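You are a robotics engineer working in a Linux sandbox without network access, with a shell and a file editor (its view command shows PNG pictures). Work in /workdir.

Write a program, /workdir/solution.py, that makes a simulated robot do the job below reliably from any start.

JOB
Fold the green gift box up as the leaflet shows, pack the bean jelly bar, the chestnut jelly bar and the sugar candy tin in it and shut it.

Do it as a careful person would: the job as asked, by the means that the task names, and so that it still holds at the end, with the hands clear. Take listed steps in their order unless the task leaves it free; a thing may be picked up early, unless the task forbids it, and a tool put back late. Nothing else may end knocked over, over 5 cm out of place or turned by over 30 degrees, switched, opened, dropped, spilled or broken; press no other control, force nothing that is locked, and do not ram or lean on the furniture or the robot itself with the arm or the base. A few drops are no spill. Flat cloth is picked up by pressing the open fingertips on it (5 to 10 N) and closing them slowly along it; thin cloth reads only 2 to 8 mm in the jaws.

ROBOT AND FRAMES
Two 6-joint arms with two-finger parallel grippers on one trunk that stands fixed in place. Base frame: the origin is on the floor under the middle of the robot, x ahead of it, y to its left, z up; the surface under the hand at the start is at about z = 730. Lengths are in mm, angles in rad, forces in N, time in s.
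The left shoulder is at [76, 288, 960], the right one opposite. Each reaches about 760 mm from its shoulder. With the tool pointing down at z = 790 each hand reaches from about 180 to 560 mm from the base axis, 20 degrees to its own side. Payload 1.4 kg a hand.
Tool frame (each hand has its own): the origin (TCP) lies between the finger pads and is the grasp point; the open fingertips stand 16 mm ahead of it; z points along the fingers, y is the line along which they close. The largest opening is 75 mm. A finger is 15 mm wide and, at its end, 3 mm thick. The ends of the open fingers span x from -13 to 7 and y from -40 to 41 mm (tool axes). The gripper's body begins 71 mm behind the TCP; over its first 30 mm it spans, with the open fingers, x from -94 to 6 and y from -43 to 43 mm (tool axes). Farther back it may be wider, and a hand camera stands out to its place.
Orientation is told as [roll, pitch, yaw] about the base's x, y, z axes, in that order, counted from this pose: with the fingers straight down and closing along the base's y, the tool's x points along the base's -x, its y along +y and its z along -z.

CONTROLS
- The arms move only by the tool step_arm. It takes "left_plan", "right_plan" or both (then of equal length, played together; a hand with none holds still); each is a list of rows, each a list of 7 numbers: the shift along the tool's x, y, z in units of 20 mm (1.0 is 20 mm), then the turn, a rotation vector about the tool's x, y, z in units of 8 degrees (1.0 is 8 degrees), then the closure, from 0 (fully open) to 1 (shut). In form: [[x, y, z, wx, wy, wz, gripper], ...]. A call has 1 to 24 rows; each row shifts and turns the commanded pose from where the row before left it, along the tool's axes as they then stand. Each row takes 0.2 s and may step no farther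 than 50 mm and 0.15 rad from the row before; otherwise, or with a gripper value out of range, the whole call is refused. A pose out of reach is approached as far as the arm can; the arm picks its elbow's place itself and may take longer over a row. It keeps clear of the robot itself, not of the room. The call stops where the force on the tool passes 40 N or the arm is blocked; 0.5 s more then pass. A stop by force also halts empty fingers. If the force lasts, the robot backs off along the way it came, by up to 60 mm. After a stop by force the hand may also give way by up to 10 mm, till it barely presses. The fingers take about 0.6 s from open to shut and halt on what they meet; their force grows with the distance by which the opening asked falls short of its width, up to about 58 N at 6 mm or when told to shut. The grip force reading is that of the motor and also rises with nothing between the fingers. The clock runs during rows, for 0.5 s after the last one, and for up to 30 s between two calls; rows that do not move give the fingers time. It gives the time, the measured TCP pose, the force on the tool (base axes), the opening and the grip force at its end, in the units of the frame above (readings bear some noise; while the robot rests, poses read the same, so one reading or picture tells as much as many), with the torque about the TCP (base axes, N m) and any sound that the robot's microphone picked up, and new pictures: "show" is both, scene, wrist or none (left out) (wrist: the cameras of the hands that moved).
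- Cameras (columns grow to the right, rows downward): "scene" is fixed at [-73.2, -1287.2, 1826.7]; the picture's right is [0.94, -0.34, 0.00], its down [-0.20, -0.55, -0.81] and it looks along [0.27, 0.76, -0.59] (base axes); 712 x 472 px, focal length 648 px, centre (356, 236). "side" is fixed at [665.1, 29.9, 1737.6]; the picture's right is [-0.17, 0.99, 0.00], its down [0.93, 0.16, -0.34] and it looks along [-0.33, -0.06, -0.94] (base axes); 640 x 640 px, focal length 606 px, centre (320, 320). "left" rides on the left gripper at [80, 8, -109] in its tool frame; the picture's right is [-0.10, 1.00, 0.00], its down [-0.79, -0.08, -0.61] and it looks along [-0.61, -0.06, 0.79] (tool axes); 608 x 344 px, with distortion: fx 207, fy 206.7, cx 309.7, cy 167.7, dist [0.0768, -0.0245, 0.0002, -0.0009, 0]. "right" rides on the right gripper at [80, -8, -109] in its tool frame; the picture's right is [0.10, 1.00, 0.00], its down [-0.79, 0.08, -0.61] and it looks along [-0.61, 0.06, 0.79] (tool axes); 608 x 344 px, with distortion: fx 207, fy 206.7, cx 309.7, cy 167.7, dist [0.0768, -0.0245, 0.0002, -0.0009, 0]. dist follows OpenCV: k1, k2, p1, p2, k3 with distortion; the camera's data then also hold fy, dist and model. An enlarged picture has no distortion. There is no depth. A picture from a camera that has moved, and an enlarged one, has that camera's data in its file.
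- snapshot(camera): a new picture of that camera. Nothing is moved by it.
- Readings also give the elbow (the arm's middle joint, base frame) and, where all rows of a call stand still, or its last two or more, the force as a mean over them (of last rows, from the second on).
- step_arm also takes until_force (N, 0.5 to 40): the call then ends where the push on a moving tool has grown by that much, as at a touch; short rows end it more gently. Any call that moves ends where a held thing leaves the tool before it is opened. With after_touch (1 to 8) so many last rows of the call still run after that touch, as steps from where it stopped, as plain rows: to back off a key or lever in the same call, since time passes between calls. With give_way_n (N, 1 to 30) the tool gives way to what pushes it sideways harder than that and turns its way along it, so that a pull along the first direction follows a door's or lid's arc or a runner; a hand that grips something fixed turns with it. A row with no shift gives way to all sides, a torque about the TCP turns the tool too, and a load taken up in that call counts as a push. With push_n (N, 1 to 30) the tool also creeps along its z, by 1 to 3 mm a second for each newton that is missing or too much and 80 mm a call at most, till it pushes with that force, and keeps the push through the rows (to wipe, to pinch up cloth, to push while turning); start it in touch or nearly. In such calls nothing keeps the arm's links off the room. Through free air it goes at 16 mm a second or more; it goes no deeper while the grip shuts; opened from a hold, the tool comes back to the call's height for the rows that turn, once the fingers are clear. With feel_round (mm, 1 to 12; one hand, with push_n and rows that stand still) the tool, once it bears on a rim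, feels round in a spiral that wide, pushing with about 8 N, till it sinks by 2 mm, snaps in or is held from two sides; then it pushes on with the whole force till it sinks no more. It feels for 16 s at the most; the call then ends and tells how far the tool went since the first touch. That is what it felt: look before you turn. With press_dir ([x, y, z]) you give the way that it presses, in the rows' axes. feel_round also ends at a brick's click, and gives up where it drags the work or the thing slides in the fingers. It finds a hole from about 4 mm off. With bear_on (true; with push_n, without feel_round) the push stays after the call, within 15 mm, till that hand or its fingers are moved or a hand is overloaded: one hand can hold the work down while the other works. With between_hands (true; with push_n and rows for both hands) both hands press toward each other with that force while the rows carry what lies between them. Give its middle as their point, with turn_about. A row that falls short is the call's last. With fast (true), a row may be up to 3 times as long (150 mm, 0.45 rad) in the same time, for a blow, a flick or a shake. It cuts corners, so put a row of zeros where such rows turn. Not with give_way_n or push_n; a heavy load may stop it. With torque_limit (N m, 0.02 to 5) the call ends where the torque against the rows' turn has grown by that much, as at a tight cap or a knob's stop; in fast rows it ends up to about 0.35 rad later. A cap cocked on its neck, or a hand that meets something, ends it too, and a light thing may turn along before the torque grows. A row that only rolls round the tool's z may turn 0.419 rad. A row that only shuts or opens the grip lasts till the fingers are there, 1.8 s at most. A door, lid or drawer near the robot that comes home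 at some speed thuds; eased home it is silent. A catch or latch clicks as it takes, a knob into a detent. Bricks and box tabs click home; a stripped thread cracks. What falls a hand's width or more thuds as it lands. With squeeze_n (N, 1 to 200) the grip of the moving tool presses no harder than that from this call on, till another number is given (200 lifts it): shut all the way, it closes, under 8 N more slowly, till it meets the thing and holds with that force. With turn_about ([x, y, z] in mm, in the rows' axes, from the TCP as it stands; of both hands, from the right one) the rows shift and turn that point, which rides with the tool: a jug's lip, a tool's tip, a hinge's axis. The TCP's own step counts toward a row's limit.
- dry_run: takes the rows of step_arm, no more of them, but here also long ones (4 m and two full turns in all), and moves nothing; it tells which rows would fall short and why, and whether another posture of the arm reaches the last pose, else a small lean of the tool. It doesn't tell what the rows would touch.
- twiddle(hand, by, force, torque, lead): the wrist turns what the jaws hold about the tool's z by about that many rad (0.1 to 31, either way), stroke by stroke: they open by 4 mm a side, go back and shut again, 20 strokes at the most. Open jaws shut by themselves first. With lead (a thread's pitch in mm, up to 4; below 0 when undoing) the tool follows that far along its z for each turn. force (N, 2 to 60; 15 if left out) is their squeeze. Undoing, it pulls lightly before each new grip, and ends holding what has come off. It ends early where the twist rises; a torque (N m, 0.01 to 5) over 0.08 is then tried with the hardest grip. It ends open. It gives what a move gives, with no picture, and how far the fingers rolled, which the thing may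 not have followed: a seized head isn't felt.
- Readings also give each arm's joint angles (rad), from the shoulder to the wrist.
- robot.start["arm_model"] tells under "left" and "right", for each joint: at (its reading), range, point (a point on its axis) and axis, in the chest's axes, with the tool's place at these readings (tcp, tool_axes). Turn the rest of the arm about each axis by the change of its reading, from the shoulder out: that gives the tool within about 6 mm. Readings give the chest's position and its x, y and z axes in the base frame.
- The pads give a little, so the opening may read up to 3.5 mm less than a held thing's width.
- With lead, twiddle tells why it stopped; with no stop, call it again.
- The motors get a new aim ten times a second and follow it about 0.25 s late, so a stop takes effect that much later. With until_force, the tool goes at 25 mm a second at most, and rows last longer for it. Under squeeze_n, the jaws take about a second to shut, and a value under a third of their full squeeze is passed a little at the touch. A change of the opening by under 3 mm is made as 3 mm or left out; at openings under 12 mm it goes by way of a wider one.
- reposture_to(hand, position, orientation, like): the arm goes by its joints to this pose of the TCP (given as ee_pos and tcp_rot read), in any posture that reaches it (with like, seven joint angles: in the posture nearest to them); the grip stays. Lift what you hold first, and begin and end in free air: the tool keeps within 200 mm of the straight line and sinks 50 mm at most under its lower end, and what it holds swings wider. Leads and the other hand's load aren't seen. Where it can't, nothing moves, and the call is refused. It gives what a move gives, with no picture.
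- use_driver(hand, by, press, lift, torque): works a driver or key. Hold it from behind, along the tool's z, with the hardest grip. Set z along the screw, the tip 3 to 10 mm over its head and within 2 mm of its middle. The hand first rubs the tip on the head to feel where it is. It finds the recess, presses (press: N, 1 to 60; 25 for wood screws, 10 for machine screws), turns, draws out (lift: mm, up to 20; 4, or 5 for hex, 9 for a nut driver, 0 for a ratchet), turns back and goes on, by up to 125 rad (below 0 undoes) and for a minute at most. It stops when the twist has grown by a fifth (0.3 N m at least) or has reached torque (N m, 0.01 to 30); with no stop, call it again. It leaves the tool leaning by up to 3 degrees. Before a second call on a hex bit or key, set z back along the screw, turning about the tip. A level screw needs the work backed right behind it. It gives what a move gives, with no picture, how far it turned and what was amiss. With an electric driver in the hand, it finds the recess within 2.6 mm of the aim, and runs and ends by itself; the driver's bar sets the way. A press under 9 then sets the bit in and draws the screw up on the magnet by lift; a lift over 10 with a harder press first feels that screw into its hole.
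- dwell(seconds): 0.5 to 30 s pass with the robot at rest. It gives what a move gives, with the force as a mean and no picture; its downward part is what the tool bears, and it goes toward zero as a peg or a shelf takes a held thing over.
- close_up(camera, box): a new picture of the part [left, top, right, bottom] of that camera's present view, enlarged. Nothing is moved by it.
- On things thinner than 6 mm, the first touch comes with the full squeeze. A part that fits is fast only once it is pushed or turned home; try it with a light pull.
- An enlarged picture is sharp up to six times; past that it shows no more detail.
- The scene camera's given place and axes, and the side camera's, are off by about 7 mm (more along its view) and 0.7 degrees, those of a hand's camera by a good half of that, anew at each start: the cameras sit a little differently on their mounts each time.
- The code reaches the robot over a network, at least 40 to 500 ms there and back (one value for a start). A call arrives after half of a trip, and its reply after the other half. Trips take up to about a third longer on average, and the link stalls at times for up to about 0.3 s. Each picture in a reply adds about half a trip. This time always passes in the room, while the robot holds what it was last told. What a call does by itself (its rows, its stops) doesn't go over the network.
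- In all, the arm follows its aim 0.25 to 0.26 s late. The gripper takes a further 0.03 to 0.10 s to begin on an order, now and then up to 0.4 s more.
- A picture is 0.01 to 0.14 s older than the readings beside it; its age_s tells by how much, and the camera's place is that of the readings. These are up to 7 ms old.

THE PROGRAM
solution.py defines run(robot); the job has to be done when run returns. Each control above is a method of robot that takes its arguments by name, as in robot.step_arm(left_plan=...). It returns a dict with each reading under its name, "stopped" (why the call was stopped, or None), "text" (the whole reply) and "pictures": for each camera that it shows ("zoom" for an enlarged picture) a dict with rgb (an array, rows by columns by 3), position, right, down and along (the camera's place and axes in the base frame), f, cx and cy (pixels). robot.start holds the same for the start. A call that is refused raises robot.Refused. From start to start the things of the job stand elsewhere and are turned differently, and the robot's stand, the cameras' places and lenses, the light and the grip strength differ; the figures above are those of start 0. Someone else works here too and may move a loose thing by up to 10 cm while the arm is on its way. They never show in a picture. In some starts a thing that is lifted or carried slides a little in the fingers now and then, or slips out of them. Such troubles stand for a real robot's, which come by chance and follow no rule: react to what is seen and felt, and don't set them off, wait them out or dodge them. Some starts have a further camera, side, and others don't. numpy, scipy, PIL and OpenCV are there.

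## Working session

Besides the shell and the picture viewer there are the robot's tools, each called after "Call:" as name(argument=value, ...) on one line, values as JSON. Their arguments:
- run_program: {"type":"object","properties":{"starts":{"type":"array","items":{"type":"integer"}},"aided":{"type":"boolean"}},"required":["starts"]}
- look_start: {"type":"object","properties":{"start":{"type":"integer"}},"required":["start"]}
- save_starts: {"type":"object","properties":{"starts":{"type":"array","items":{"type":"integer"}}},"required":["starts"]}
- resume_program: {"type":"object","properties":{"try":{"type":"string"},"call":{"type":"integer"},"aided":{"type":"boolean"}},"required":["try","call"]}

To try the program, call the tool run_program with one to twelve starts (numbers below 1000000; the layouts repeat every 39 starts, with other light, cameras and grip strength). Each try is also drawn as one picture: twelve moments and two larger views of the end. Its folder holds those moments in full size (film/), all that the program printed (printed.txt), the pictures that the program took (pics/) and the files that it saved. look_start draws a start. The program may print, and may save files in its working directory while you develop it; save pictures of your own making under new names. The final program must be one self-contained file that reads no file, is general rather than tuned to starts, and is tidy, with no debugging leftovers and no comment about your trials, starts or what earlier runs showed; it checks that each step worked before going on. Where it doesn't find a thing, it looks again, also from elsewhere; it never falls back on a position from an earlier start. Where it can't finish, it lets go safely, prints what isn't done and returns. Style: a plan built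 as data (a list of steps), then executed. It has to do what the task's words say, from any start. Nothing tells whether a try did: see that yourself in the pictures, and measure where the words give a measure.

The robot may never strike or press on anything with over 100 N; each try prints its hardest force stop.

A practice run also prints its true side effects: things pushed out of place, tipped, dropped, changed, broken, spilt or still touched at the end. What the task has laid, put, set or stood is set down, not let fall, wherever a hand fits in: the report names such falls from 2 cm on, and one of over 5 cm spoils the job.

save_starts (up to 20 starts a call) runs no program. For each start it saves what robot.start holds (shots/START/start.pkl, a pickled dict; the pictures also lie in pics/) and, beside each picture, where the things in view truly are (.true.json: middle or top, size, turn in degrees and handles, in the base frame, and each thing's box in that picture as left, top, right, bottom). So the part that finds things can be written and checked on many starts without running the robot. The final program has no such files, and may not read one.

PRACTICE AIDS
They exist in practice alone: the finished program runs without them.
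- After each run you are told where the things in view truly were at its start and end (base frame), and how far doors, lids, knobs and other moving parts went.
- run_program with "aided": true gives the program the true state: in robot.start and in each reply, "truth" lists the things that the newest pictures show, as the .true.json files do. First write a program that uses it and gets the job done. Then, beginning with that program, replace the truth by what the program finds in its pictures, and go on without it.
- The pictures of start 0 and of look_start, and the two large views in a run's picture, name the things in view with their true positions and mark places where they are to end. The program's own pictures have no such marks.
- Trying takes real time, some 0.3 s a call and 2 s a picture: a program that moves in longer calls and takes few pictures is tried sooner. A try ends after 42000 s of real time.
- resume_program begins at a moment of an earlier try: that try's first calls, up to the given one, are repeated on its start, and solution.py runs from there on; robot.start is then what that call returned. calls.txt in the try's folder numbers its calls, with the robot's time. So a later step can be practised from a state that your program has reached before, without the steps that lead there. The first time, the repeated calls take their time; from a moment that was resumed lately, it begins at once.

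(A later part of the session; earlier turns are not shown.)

```bash
cd /workdir; ls; wc -l src/*.py dev/*.py; cat mk.sh l.sh w.sh
```

```text
__pycache__
dev
l.sh
mk.sh
mont.py
pics
runs
shots
solution.py
src
start0
tmp
topview.py
v.sh
w.sh
   86 src/a_geom.py
  122 src/b_arm.py
  102 src/c_blank.py
  268 src/d_vision.py
  141 src/e_rig.py
  135 src/f_job.py
   14 dev/clear.py
   15 dev/e1.py
   25 dev/e2.py
   18 dev/e3.py
   20 dev/e4.py
   21 dev/e5.py
   64 dev/harness.py
  100 dev/lib0.py
   53 dev/mock.py
   14 dev/x1.py
   13 dev/x2.py
   18 dev/x3.py
   27 dev/x4.py
   31 dev/x5.py
   40 dev/x6.py
   26 dev/x7.py
   45 dev/x8.py
 1398 total
#!/bin/bash
# mk.sh dev/xN.py [ck.pkl]
{ cat src/[a-y]_*.py dev/harness.py; python3 - "$2" <<'PY'
import sys,base64,zlib,pickle
f=sys.argv[1]
print('CK=',repr(base64.b64encode(zlib.compress(open(f,'rb').read())) if f else None))
if f: print('resume at',f.split('/')[1],pickle.load(open(f,'rb'))[0],file=sys.stderr)
PY
cat $1; } > solution.py; python3 -m py_compile solution.py
#!/bin/bash
cat $(ls -d runs/* | tail -1)/log.txt
#!/bin/bash
# w.sh cols width n1 n2 ... : montage of look_N.jpg of the latest run (or $R)
d=${R:-$(ls -d runs/* | tail -1)}; c=$1; w=$2; shift; shift
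python3 - $d $c $w "$@" <<'PY'
import sys,glob,cv2,numpy as np
d,c,w=sys.argv[1],int(sys.argv[2]),int(sys.argv[3])
fs=[f'{d}/look_{int(n):03d}.jpg' for n in sys.argv[4:]] or sorted(glob.glob(d+'/look_*.jpg'))
ims=[]
for f in fs:
    i=cv2.imread(f);ims+=np.hsplit(i,i.shape[1]//816) if i.shape[1]%816==0 else [i]
ims=[cv2.resize(i,(w,int(w*.69)),interpolation=cv2.INTER_AREA) for i in ims]
while len(ims)%c: ims.append(ims[0]*0)
cv2.imwrite('tmp/a.png',np.vstack([np.hstack(ims[i:i+c]) for i in range(0,len(ims),c)]))
PY
```

```bash
cd /workdir; cat src/a_geom.py src/b_arm.py src/c_blank.py
```

```text
from collections import namedtuple

import cv2
import numpy as np
from scipy.optimize import least_squares
from scipy.spatial.transform import Rotation

# ---------------------------------------------------------------- geometry

TABLE = 730.0
HANDS = {"left": 1, "right": -1}
DOWN = np.diag([-1.0, 1.0, -1.0])
UP = np.array([0.0, 0.0, 1.0])


def vec(*values):
    return np.array(values, float)


def unit(v):
    return v / np.linalg.norm(v, axis=-1, keepdims=True)


def turn(rotation):
    return cv2.Rodrigues(np.array(rotation, float))[0]


def rotvec(matrix):
    return cv2.Rodrigues(np.ascontiguousarray(matrix))[0].ravel()


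def rx(deg):
    return turn([np.radians(deg), 0, 0])


def ry(deg):
    return turn([0, np.radians(deg), 0])


def rz(deg):
    return turn([0, 0, np.radians(deg)])


def wrap(deg, period=360.0):
    return (deg + period / 2) % period - period / 2


def frame(p=(0, 0, 0), R=np.eye(3)):
    T = np.eye(4)
    T[:3, :3], T[:3, 3] = R, p
    return T


def inverse(T):
    return frame(-T[:3, :3].T @ T[:3, 3], T[:3, :3].T)


def carry(T, points):
    return np.asarray(points, float) @ T[:3, :3].T + T[:3, 3]


def about(point, R):
    return frame(point - R @ point, R)


def yaw_of(T):
    return np.degrees(np.arctan2(T[1, 0], T[0, 0]))


def on_table(x, y, yaw=0.0):
    return frame((x, y, TABLE), rz(yaw))


def level(T):
    return on_table(*T[:2, 3], yaw_of(T))


def inside(polygon, points):
    """Which of the plane points lie within the polygon."""
    a, b = polygon, np.roll(polygon, -1, 0)
    x, y = points[:, :1], points[:, 1:2]
    spans = (a[:, 1] > y) != (b[:, 1] > y)
    cross = a[:, 0] + (y - a[:, 1]) * (b[:, 0] - a[:, 0]) / (b[:, 1] - a[:, 1] + 1e-12)
    return (spans & (x < cross)).sum(1) % 2 == 1


# ---------------------------------------------------------------- the arms

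UPPER_ARM, FOREARM, WRIST, BEND = 264.0, 252.24, 74.0, np.radians(13.76)
TOOL = vec(44, 0, 166.3)
JOINT_LOW = np.radians([-140, -86, 25, -84, -84, -114])
JOINT_HIGH = np.radians([140, 116, 170, 84, 84, 114])
CHEST_FRONT, CHEST_BOTTOM = 185.0, 810.0
STIFFNESS = vec(80, 80, 80, 10, 10, 10) * 1000.0


def arm_chain(hand, q):
    """The tool's frame, and a point on each joint's axis with that axis."""
    heading = turn([0, 0, q[0]])
    pitch = q[1] + q[2] + q[3]
    along = lambda angle: heading @ vec(np.sin(angle), 0, np.cos(angle))
    foot = vec(60, 300 * HANDS[hand], 960)
    shoulder = foot + 20 * heading[:, 0]
    elbow = shoulder + UPPER_ARM * along(q[1])
    cuff = elbow + FOREARM * along(q[1] + q[2] - BEND)
    wrist = cuff + WRIST * along(pitch)
    R4 = heading @ turn([0, pitch - np.pi, 0])
    R5 = R4 @ turn([q[4], 0, 0])
    R = R5 @ turn([0, 0, q[5]]) @ DOWN
    points = np.array([foot, shoulder, elbow, cuff, wrist, wrist])
    axes = np.array([heading[:, 2], heading[:, 1], heading[:, 1], heading[:, 1], R4[:, 0], R5[:, 2]])
    return frame(wrist + R @ TOOL, R), points, axes


def forward(hand, q):
    return arm_chain(hand, q)[0]


def backward(hand, T):
    w = carry(T, -TOOL) - vec(60, 300 * HANDS[hand], 960)
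    heading = np.arctan2(w[1], w[0])
    pitch, q4, q5 = Rotation.from_matrix(turn([0, 0, -heading]) @ T[:3, :3] @ DOWN).as_euler("YXZ")
    pitch += np.pi
    r, z = np.hypot(w[0], w[1]) - 20 - WRIST * np.sin(pitch), w[2] - WRIST * np.cos(pitch)
    elbow = np.arccos(np.clip((r * r + z * z - UPPER_ARM ** 2 - FOREARM ** 2) / (2 * UPPER_ARM * FOREARM), -1, 1))
    shoulder = np.arctan2(r, z) - np.arctan2(FOREARM * np.sin(elbow), UPPER_ARM + FOREARM * np.cos(elbow))
    return vec(heading, shoulder, elbow + BEND, pitch - shoulder - elbow - BEND, q4, q5)


SAG = np.radians([0, 0.07, 0.04, 0.35, 0.4, 0])
PLAY = np.radians([0, 0, 0, 0.09, 0.06, 0])
FRICTION = np.radians([0.1, 0.27, 0.22, 0.09, 0.14, 0.15])
TIP = vec(1, 0, 16)
JAWS = 75.0


def droop(hand, q):
    """How far the links hang beyond their motors under their own weight."""
    T, points, axes = arm_chain(hand, q)
    centres = np.vstack([(points[1:4] + points[2:5]) / 2, carry(T, [(-44, 0, -150), (-40, 0, -90)])])
    levers = centres[:, None] - points
    torques = (axes[:, 1] * levers[..., 0] - axes[:, 0] * levers[..., 1]) * np.tri(5, 6, 1)
    torque = vec(1.2, 0.9, 0.45, 0.35, 0.6) @ torques * 0.00981
    return SAG * (torque - vec(0, 8.5, 4.2, 0, 0, 0)) + PLAY * np.tanh(torque / 0.05)


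def read_frame(reply, hand):
    return frame(reply[hand + "_ee_pos"], Rotation.from_euler("xyz", reply[hand + "_tcp_rot"]).as_matrix() @ DOWN)


def camera_frame(picture):
    axes = np.array([picture["right"], picture["down"], picture["along"]]).T
    return frame(picture["position"], Rotation.from_matrix(axes).as_matrix())


def corners(xs, ys, zs):
    return np.array([(x, y, z) for x in xs for y in ys for z in zs], float)


HAND_RIM = np.vstack([corners((-94, 7), (-44, 44), (-101, -62)), corners((-75, -13), (-31, 31), (-200, -140)),
                      corners((95,), (-20, 20), (-135, -95))])


def hand_pieces(gap):
    """The gripper as convex pieces, in tool axes."""
    sections = [((-5, 7), 3, 17), ((-24, 7), 8, -11), ((-60, 7), 26, -52), ((-90, 7), 29, -74)]
    pieces = [corners((-94, 7), (-44, 44), (-101, -62)), corners((-75, -13), (-31, 31), (-200, -101))]
    for s in (-1, 1):
        rings = [corners(xs, (s * gap / 2, s * (gap / 2 + thick)), [z]) for xs, thick, z in sections]
        pieces += [np.vstack(pair) for pair in zip(rings, rings[1:])]
    return pieces


class Arm:
    """One arm, with the errors that lie between its readings and the truth."""

    def __init__(self, hand, reply):
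        self.hand = hand
        self.errors = np.zeros(15)  # joint offsets, shift of the foot, shift and turn of the camera
        self.command = read_frame(reply, hand)
        self.read_mount = inverse(self.command) @ camera_frame(reply["pictures"][hand])
        self.heading = np.zeros(6)
        self.adrift = True

    def tool(self, q, errors=None):
        e = self.errors if errors is None else errors
        return frame(e[6:9]) @ forward(self.hand, q + e[:6] + droop(self.hand, q))

    def mount(self, errors=None):
        e = self.errors if errors is None else errors
        return self.read_mount @ frame(e[9:12], turn(e[12:15]))

    def motors(self, T, force=np.zeros(3), point=TIP):
        """The motor angles that bring the tool to T and make it push with that force at that point."""
        q = backward(self.hand, frame(-self.errors[6:9]) @ T)
        reached, points, axes = arm_chain(self.hand, q)
        torque = np.cross(axes, carry(reached, point) - points) @ force
        q = q - self.errors[:6]
        return q - droop(self.hand, q) + torque * (1 / STIFFNESS + SAG / 1000)

    def room(self, T):
        """How many degrees the joints are from their limits at T, or how many mm the hand is from the chest."""
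        q = self.motors(T)
        rim = carry(T, HAND_RIM)
        chest = np.maximum(rim[:, 0] - CHEST_FRONT, CHEST_BOTTOM - rim[:, 2])
        return min(np.degrees(np.minimum(q - JOINT_LOW, JOINT_HIGH - q)).min(), chest.min())


# ---------------------------------------------------------------- the blank
# Box frame: origin on the table under the middle of the floor panel, u toward the lid, v to the left.

CARD = 3.0


def mirrored(half):
    return half + [(u, -v) for u, v in reversed(half)]


def blank_panels():
    """name -> (parent, point on the crease, axis about which it folds up, outline)"""
    panels = {
        "floor": (None, (0, 0), (0, 1), mirrored([(-59.1, 81.5), (59.2, 81.5)])),
        "front wall": ("floor", (-59.1, 0), (0, 1), mirrored([(-100, 83), (-59.1, 83)])),
        "wall top": ("front wall", (-100, 0), (0, 1), mirrored([(-106.9, 78.8), (-100, 79.2)])),
        "inner wall": ("wall top", (-106.9, 0), (0, 1), mirrored(
            [(-146.3, 27), (-149.3, 30), (-149.3, 60), (-146.3, 63.5), (-146.3, 75.7), (-106.9, 78.8)])),
        "back wall": ("floor", (59.2, 0), (0, -1), mirrored([(59.2, 81.5), (100, 81.5)])),
        "lid": ("back wall", (100, 0), (0, -1), mirrored([(100, 77), (208.7, 77)])),
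        "lid flap": ("lid", (208.7, 0), (0, -1), mirrored([(208.7, 72.2), (241.3, 60.8)])),
    }
    for name, s in HANDS.items():
        pairs = {
            " side": ("floor", (0, 81.5), (s, 0), [(-55.8, 81.5), (-55.8, 122.7), (55.8, 122.7), (55.8, 81.5)]),
            " front ear": (name + " side", (-55.8, 100), (0, 1),
                           [(-55.8, 84.8), (-109, 84.8), (-109, 110.2), (-89.8, 120.5), (-55.8, 120.5)]),
            " back ear": (name + " side", (55.8, 100), (0, -1),
                          [(55.8, 120.5), (84.4, 120.5), (103.9, 110.3), (103.9, 84.8), (55.8, 84.8)]),
            " lid wing": ("lid", (150, 77), (s, 0),
                          [(107.3, 77), (108, 83.2), (111.2, 88.5), (119.5, 96.8), (130.2, 103.7),
                           (142.8, 110), (189, 110), (202.4, 77)]),
        }
        for part, (parent, (u, v), axis, outline) in pairs.items():
            panels[name + part] = (parent, (u, s * v), axis, [(a, s * b) for a, b in outline])
    return {name: (parent, vec(*point, CARD / 2), vec(*axis, 0), np.array(outline, float))
            for name, (parent, point, axis, outline) in panels.items()}


PANELS = blank_panels()
NAMES = list(PANELS)
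CREASES = NAMES[1:]


def lineage(name):
    return [] if name == "floor" else [name] + lineage(PANELS[name][0])


def panel_frames(box, folds):
    """Where each panel's flat coordinates lie, given the box's frame and the folds in degrees."""
    frames = {"floor": box}
    for name in CREASES:
        parent, point, axis, _ = PANELS[name]
        frames[name] = frames[parent] @ about(point, turn(axis * np.radians(folds[name])))
    return frames


def cut_edges(spacing=3.0):
    """Points along the cut edges of the blank: their panels, flat places and outward normals."""
    owners, places, normals = [], [], []
    for index, name in enumerate(NAMES):
        outline = PANELS[name][3]
        for a, b in zip(outline, np.roll(outline, -1, 0)):
            count = int(np.linalg.norm(b - a) / spacing)
            if count < 2:
                continue
            points = a + np.outer((np.arange(count) + 0.5) / count, b - a)
            normal = unit(vec(a[1] - b[1], b[0] - a[0]))
            if inside(outline, (a + b)[None] / 2 + 0.5 * normal)[0]:
                normal = -normal
            cut = ~np.any([inside(panel[3], points + 0.5 * normal) for panel in PANELS.values()], 0)
            owners += [index] * cut.sum()
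            places += list(points[cut])
            normals += [normal] * cut.sum()
    return np.array(owners), np.array(places), np.array(normals)


EDGE_PANEL, EDGE_PLACE, EDGE_NORMAL = cut_edges()
MIDDLE = vec(46, 0, 0)


def between(start, goal):
    """Poses of the flat blank as its middle goes straight from one pose to the other and it turns evenly."""
    a, b, twist = carry(start, MIDDLE), carry(goal, MIDDLE), wrap(yaw_of(goal) - yaw_of(start))
    count = 2 + int(max(abs(twist) / 8, np.linalg.norm(b - a) / 25))
    return [frame(a + (b - a) * t, rz(yaw_of(start) + twist * t)) @ frame(-MIDDLE) for t in np.linspace(0, 1, count)]


def slide_spots(poses):
    """A spot on the blank for each hand that stays within its reach, and apart from the other, in all poses."""
    spots = corners(np.arange(-130, 231, 20), np.arange(-100, 101, 20), [CARD])
    spots = spots[np.any([inside(panel[3], spots[:, :2]) for panel in PANELS.values()], 0)
                  & (np.linalg.norm(spots[:, None, :2] - EDGE_PLACE, axis=2).min(1) > 14)]
    places = np.array([carry(pose, spots)[:, :2] for pose in poses])
    ease = [np.minimum(500 - np.linalg.norm(places - (30, 245 * s), axis=2), places[..., 0] - 280).min(0)
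            for s in HANDS.values()]
    apart = (places[:, :, None, 1] - places[:, None, :, 1]).min(0) - 70
    span = np.linalg.norm(spots[:, None] - spots, axis=2)
    score = np.minimum(np.minimum(ease[0][:, None], ease[1]), np.minimum(apart, 30)) + np.minimum(span, 230) / 4
    return spots[list(np.unravel_index(score.argmax(), score.shape))]
```

```bash
cd /workdir; cat src/e_rig.py src/f_job.py
```

```text
# ---------------------------------------------------------------- moving and looking

class Unfinished(Exception):
    """A step could not be done."""


# A place for a point of the tool, with the tool's axes, the jaws' gap and the force to push with.
Aim = namedtuple("Aim", "place axes gap force point")


def aim(base, place, yaw=0.0, lean=(0, 0), gap=0.0, force=(0, 0, 0), finger=0):
    """An aim given in the frame base; lean tips the wrist toward its x and y, finger picks a pad by its side."""
    axes = turn(np.radians([-lean[1], lean[0], 0])) @ rz(yaw) @ DOWN
    return Aim(carry(base, place), base[:3, :3] @ axes, gap, base[:3, :3] @ vec(*force), TIP + (0, finger * gap / 2, 0))


def tool_frame(target):
    return frame(target.place - target.axes @ target.point, target.axes)


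def blend(a, b, t):
    mixed = Aim(*(x + (y - x) * t for x, y in zip(a, b)))
    angles = [Rotation.from_matrix(target.axes @ DOWN).as_euler("XYZ") for target in (a, b)]
    return mixed._replace(axes=Rotation.from_euler("XYZ", angles[0] + (angles[1] - angles[0]) * t).as_matrix() @ DOWN)


def raised(target, height):
    """The same aim without its push, at least that high over the table."""
    return target._replace(place=vec(*target.place[:2], max(target.place[2], TABLE + height)), force=np.zeros(3))


WORLD = frame((0, 0, TABLE))


class Rig:
    """The robot, moved by where its hands truly are."""

    def __init__(self, robot):
        self.robot, self.reply = robot, robot.start
        self.arms = {hand: Arm(hand, robot.start) for hand in HANDS}
        self.aims = {hand: self.reached(hand) for hand in HANDS}
        self.clicks = 0

    def joints(self, hand):
        return backward(hand, read_frame(self.reply, hand))

    def tool(self, hand):
        return self.arms[hand].tool(self.joints(hand))

    def gap(self, hand):
        return float(np.clip(self.reply[hand + "_grip_width"], 0, JAWS))

    def reached(self, hand):
        T = self.tool(hand)
        return Aim(carry(T, TIP), T[:3, :3], self.gap(hand), np.zeros(3), TIP)

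    def eased(self, hand, target):
        """The target, leaned as little as it takes to bring it within the arm's reach."""
        leans = [(0, 0)] + [(size * x, size * y) for size in range(5, 41, 5) for x, y in ((-1, 0), (0, 1), (0, -1), (1, 0))]
        options = (target._replace(axes=turn(np.radians([-y, x, 0])) @ target.axes) for x, y in leans)
        return next((option for option in options if self.arms[hand].room(tool_frame(option)) > 2), target)

    def row_count(self, hand, a, b, speed):
        swing = np.abs(backward(hand, tool_frame(b)) - backward(hand, tool_frame(a)))
        seconds = max(np.linalg.norm(b.place - a.place) / speed,
                      np.linalg.norm(rotvec(a.axes.T @ b.axes)) / 0.6, swing[5] / 0.6, swing[:3].max() / 0.7,
                      np.linalg.norm(b.force - a.force) / 15, abs(b.gap - a.gap) / (2 * speed))
        return max(1, int(np.ceil(seconds / 0.2)))

    def rows(self, hand, targets):
        arm, rows = self.arms[hand], []
        before = arm.motors(tool_frame(self.aims[hand]), self.aims[hand].force, self.aims[hand].point)
        for target in targets:
            q = arm.motors(tool_frame(target), target.force, target.point)
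            arm.heading = np.clip(arm.heading + (q - before) / FRICTION, -1, 1)
            step = inverse(arm.command) @ forward(hand, q + FRICTION * arm.heading)
            shift, twist = step[:3, 3], rotvec(step[:3, :3])
            shift *= min(1, 49 / (np.linalg.norm(shift) + 1e-9))
            twist *= min(1, 0.148 / (np.linalg.norm(twist) + 1e-9))
            rows.append(np.r_[shift / 20, np.degrees(twist) / 8, np.clip(1 - target.gap / JAWS, 0, 1)].tolist())
            arm.command, before = arm.command @ frame(shift, turn(twist)), q
        return rows

    def move(self, paths, speed=120.0, **options):
        """Take each hand through its aims, together, easing in and out. True if nothing stopped them."""
        tracks = {hand: [] for hand in paths}
        for stage in zip(*paths.values()):
            starts = [tracks[hand][-1] if tracks[hand] else self.aims[hand] for hand in paths]
            count = max(self.row_count(*leg, speed) for leg in zip(paths, starts, stage))
            for hand, a, b in zip(paths, starts, stage):
                tracks[hand] += [blend(a, b, (k + 1) / count) for k in range(count)]
        length = len(next(iter(tracks.values())))
        for part in np.array_split(np.arange(length), int(np.ceil(length / 21))):
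            plans = {}
            for hand, track in tracks.items():
                targets = [blend(self.aims[hand], track[part[0]], 0.35)] + [track[k] for k in part]
                targets[-1:] = [blend(targets[-2], targets[-1], t) for t in (0.6, 0.9, 1)]
                plans[hand + "_plan"] = self.rows(hand, targets)
                self.aims[hand] = targets[-1]
            self.reply = self.robot.step_arm(**plans, **options)
            self.clicks += "click" in self.reply["text"]
            halted = [hand for hand in paths if self.reply["stopped"] or f"{hand} hand out of reach" in self.reply["text"]]
            for hand in halted:
                self.arms[hand].command, self.arms[hand].adrift = read_frame(self.reply, hand), True
                self.aims[hand] = self.reached(hand)._replace(gap=self.aims[hand].gap)
            if halted:
                return False
        return True

    def anchor(self, hand):
        """In free air, make the robot's own command equal to the one that is kept here."""
        arm = self.arms[hand]
        if arm.adrift:
            angles = Rotation.from_matrix(arm.command[:3, :3] @ DOWN).as_euler("xyz")
            try:
                self.reply = self.robot.reposture_to(hand=hand, position=arm.command[:3, 3].tolist(),
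                                                     orientation=angles.tolist(), like=self.reply[hand + "_joint angles"])
                arm.adrift = False
            except self.robot.Refused:
                pass

    def wait(self, seconds):
        self.reply = self.robot.dwell(seconds=seconds)
        self.clicks += "click" in self.reply["text"]

    def view(self, hand, margin=3):
        """A picture from that hand's camera, with the hands masked."""
        arm = self.arms[hand]
        view = View(self.robot.snapshot(camera=hand)["pictures"][hand])
        view.hand, view.joints = hand, backward(hand, view.camera @ inverse(arm.read_mount))
        view.camera = arm.tool(view.joints) @ arm.mount()
        for other in HANDS:
            own = other == hand
            pieces = hand_pieces(self.gap(other)) + ([] if own else [corners((-20, 100), (-22, 22), (-150, -95))])
            for piece in pieces:
                view.hide(carry(arm.tool(view.joints) if own else self.tool(other), piece), margin if own else 2 * margin)
        if self.aims[hand].force.any():
            view.doubt = 3 * view.doubt
        return view


# ---------------------------------------------------------------- the job

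OTHER = {"left": "right", "right": "left"}


def sided(hand, base, place, yaw=0.0, lean=(0, 0), gap=0.0, force=(0, 0, 0), finger=0):
    """An aim written for the left hand, mirrored for the right one."""
    s = HANDS[hand]
    return aim(base, vec(*place) * (1, s, 1), s * yaw, (lean[0], s * lean[1]), gap, vec(*force) * (1, s, 1), s * finger)


class Job:
    def __init__(self, robot):
        self.rig = Rig(robot)
        self.box, self.folds = None, dict(FLAT)

    def move(self, speed=120.0, options=None, **paths):
        return self.rig.move(paths, speed, **(options or {}))

    def travel(self, height=75, **targets):
        """Go up, across at that height and down to the targets."""
        paths = {hand: [self.rig.eased(hand, raised(via, height)) for via in (self.rig.aims[hand], target)] + [target]
                 for hand, target in targets.items()}
        return self.move(160, **paths)

    def park(self, *hands):
        self.travel(**{hand: sided(hand, WORLD, (340, 270, 190), 0, (5, 20), JAWS) for hand in hands})
        for hand in hands:
            self.rig.anchor(hand)

    def survey(self):
        """Find the blank and use it as a target to learn where the hands truly are."""
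        rig = self.rig
        self.park(*HANDS)
        sightings, views = [], {hand: [rig.view(hand, 10)] for hand in HANDS}
        for hand in HANDS:
            sighting = sight_blank(views[hand][0], search_blank(views[hand][0]))
            if sighting:
                sightings.append(sighting)
        view, relative, _ = sightings[0]
        T = view.camera @ inverse(relative)
        self.box = frame((T[0, 3], T[1, 3], TABLE), rz(np.degrees(np.arctan2(T[1, 0], T[0, 0]))))
        self.box, _ = calibrate(rig.arms, sightings, self.box, [])
        middle = frame(np.clip(carry(self.box, (30, 0, 0)), (370, -70, TABLE), (430, 70, TABLE)))
        poses = [((0, 100, 130), 0, (15, 10)), ((-20, 70, 100), -75, (0, -5)), ((20, -10, 90), -15, (-20, 30)),
                 ((-10, 50, 100), 55, (5, 25))]
        for hand in HANDS:
            for place, yaw, lean in poses:
                self.move(160, **{hand: [sided(hand, middle, place, yaw, lean, JAWS)]})
                view = rig.view(hand, 10)
                views[hand].append(view)
                sighting = sight_blank(view, [self.box]) or sight_blank(view, search_blank(view))
                if sighting:
                    sightings.append(sighting)
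            self.park(hand)
        self.box, _ = calibrate(rig.arms, sightings, self.box, [])
        for _ in range(2):
            marks = [(views[hand][0], finger_marks(rig.arms[hand], views[hand])) for hand in HANDS]
            self.box, misfit = calibrate(rig.arms, sightings, self.box, marks)
        rig.aims = {hand: rig.reached(hand) for hand in HANDS}
        log('misfit', misfit)

    @property
    def bench(self):
        """The working frame: under the middle of the floor panel, x toward the left side, y toward the front wall."""
        return level(self.box) @ frame(R=rz(90))

    def at(self, *place_and_posture, **more):
        return aim(self.bench, *place_and_posture, **more)

    def look(self, hands, loose=None):
        """Measure the box anew from these hands; loose gives the range of each crease that may have moved far."""
        views = [self.rig.view(hand) for hand in hands]
        fit = track_blank(views, self.box, self.folds, loose or {})
        show(self, views, fit)
        if trusted(fit):
            self.box, self.folds = fit.box, fit.folds
        return trusted(fit)

    def slide(self, goal):
        """With a fingertip of each hand on the flat blank, slide and turn it to the goal."""
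        poses = between(level(self.box), goal)
        spots = slide_spots(poses)
        paths = {}
        for hand, spot in zip(HANDS, spots):
            places = np.array([carry(pose, spot) for pose in poses]) - (0, 0, TABLE)
            drags = 2.2 * unit(np.gradient(places, axis=0) + 1e-6)
            paths[hand] = [aim(WORLD, place, 0, (-5, 18 * HANDS[hand]), 0, drag + (0, 0, -5))
                           for place, drag in zip(places, drags)]
        self.travel(**{hand: raised(path[0], 12) for hand, path in paths.items()})
        self.move(40, **{hand: [path[0]._replace(force=vec(0, 0, -5))] for hand, path in paths.items()})
        self.move(60, **paths)
        self.move(40, **{hand: [path[-1]._replace(force=vec(0, 0, -5)), raised(path[-1], 12)] for hand, path in paths.items()})
        self.box = goal

    def pin(self, hand, place, lean, yaw=0.0, push=18):
        """Hold the blank down with that hand's fingertips."""
        touch = self.at((*place, CARD), yaw, lean)
        self.travel(**{hand: raised(touch, 12)})
        self.move(50, **{hand: [touch, touch._replace(force=vec(0, 0, -push))]})

    def unpin(self, hand):
        touch = self.rig.aims[hand]._replace(force=np.zeros(3))
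        self.move(50, **{hand: [touch, raised(touch, 12)]})
        self.move(**{hand: [raised(touch, 60), raised(touch._replace(place=touch.place + (0, 60 * HANDS[hand], 0)), 75)]})

    def push(self, hand, path, speed):
        """Take the working hand along its path while the pinning hand bears against it."""
        pin = self.rig.aims[OTHER[hand]]
        counter = [pin._replace(force=vec(*-0.7 * target.force[:2], pin.force[2])) for target in path]
        return self.move(speed, **{hand: path, OTHER[hand]: counter})

    def swing(self, hand, hinge, outward, yaw, tilt=(0, 0)):
        """A function that gives the aim of a finger pad against a flap, by the flap's angle and the radius."""
        outward = vec(*outward, 0)
        finger = np.sign(rz(yaw)[:, 1] @ outward)

        def arc(angle, radius, gap, inward=0.0, onward=0.0, lean=9):
            cos, sin = np.cos(np.radians(angle)), np.sin(np.radians(angle))
            out, on = cos * outward + sin * UP, cos * UP - sin * outward
            place = vec(*hinge) + radius * out - CARD / 2 * on
            return self.at(place, yaw, lean * outward[:2] + tilt, gap, onward * on - inward * out, finger)
        return arc

    def lift_edge(self, hand, arc, length, bite=7.0, heave=1.5):
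        """Press a finger pad against a lying flap's edge and roll the flap up by friction."""
        self.travel(**{hand: raised(arc(0, length + 8, 70), 10)})
        self.push(hand, [arc(0, length + 6, 70, 0, -4), arc(0, length, 70, bite + 2, -4), arc(0, length, 70, bite, -3)], 60)
        where(self, hand, 'edge')
        rise = np.degrees(1 / length)
        self.push(hand, [arc(rise, length, 70, bite), arc(7 * rise, length, 70, bite, heave),
                         arc(13 * rise, length, 70, bite - 1, heave)], 8)
        where(self, hand, 'lifted')
```

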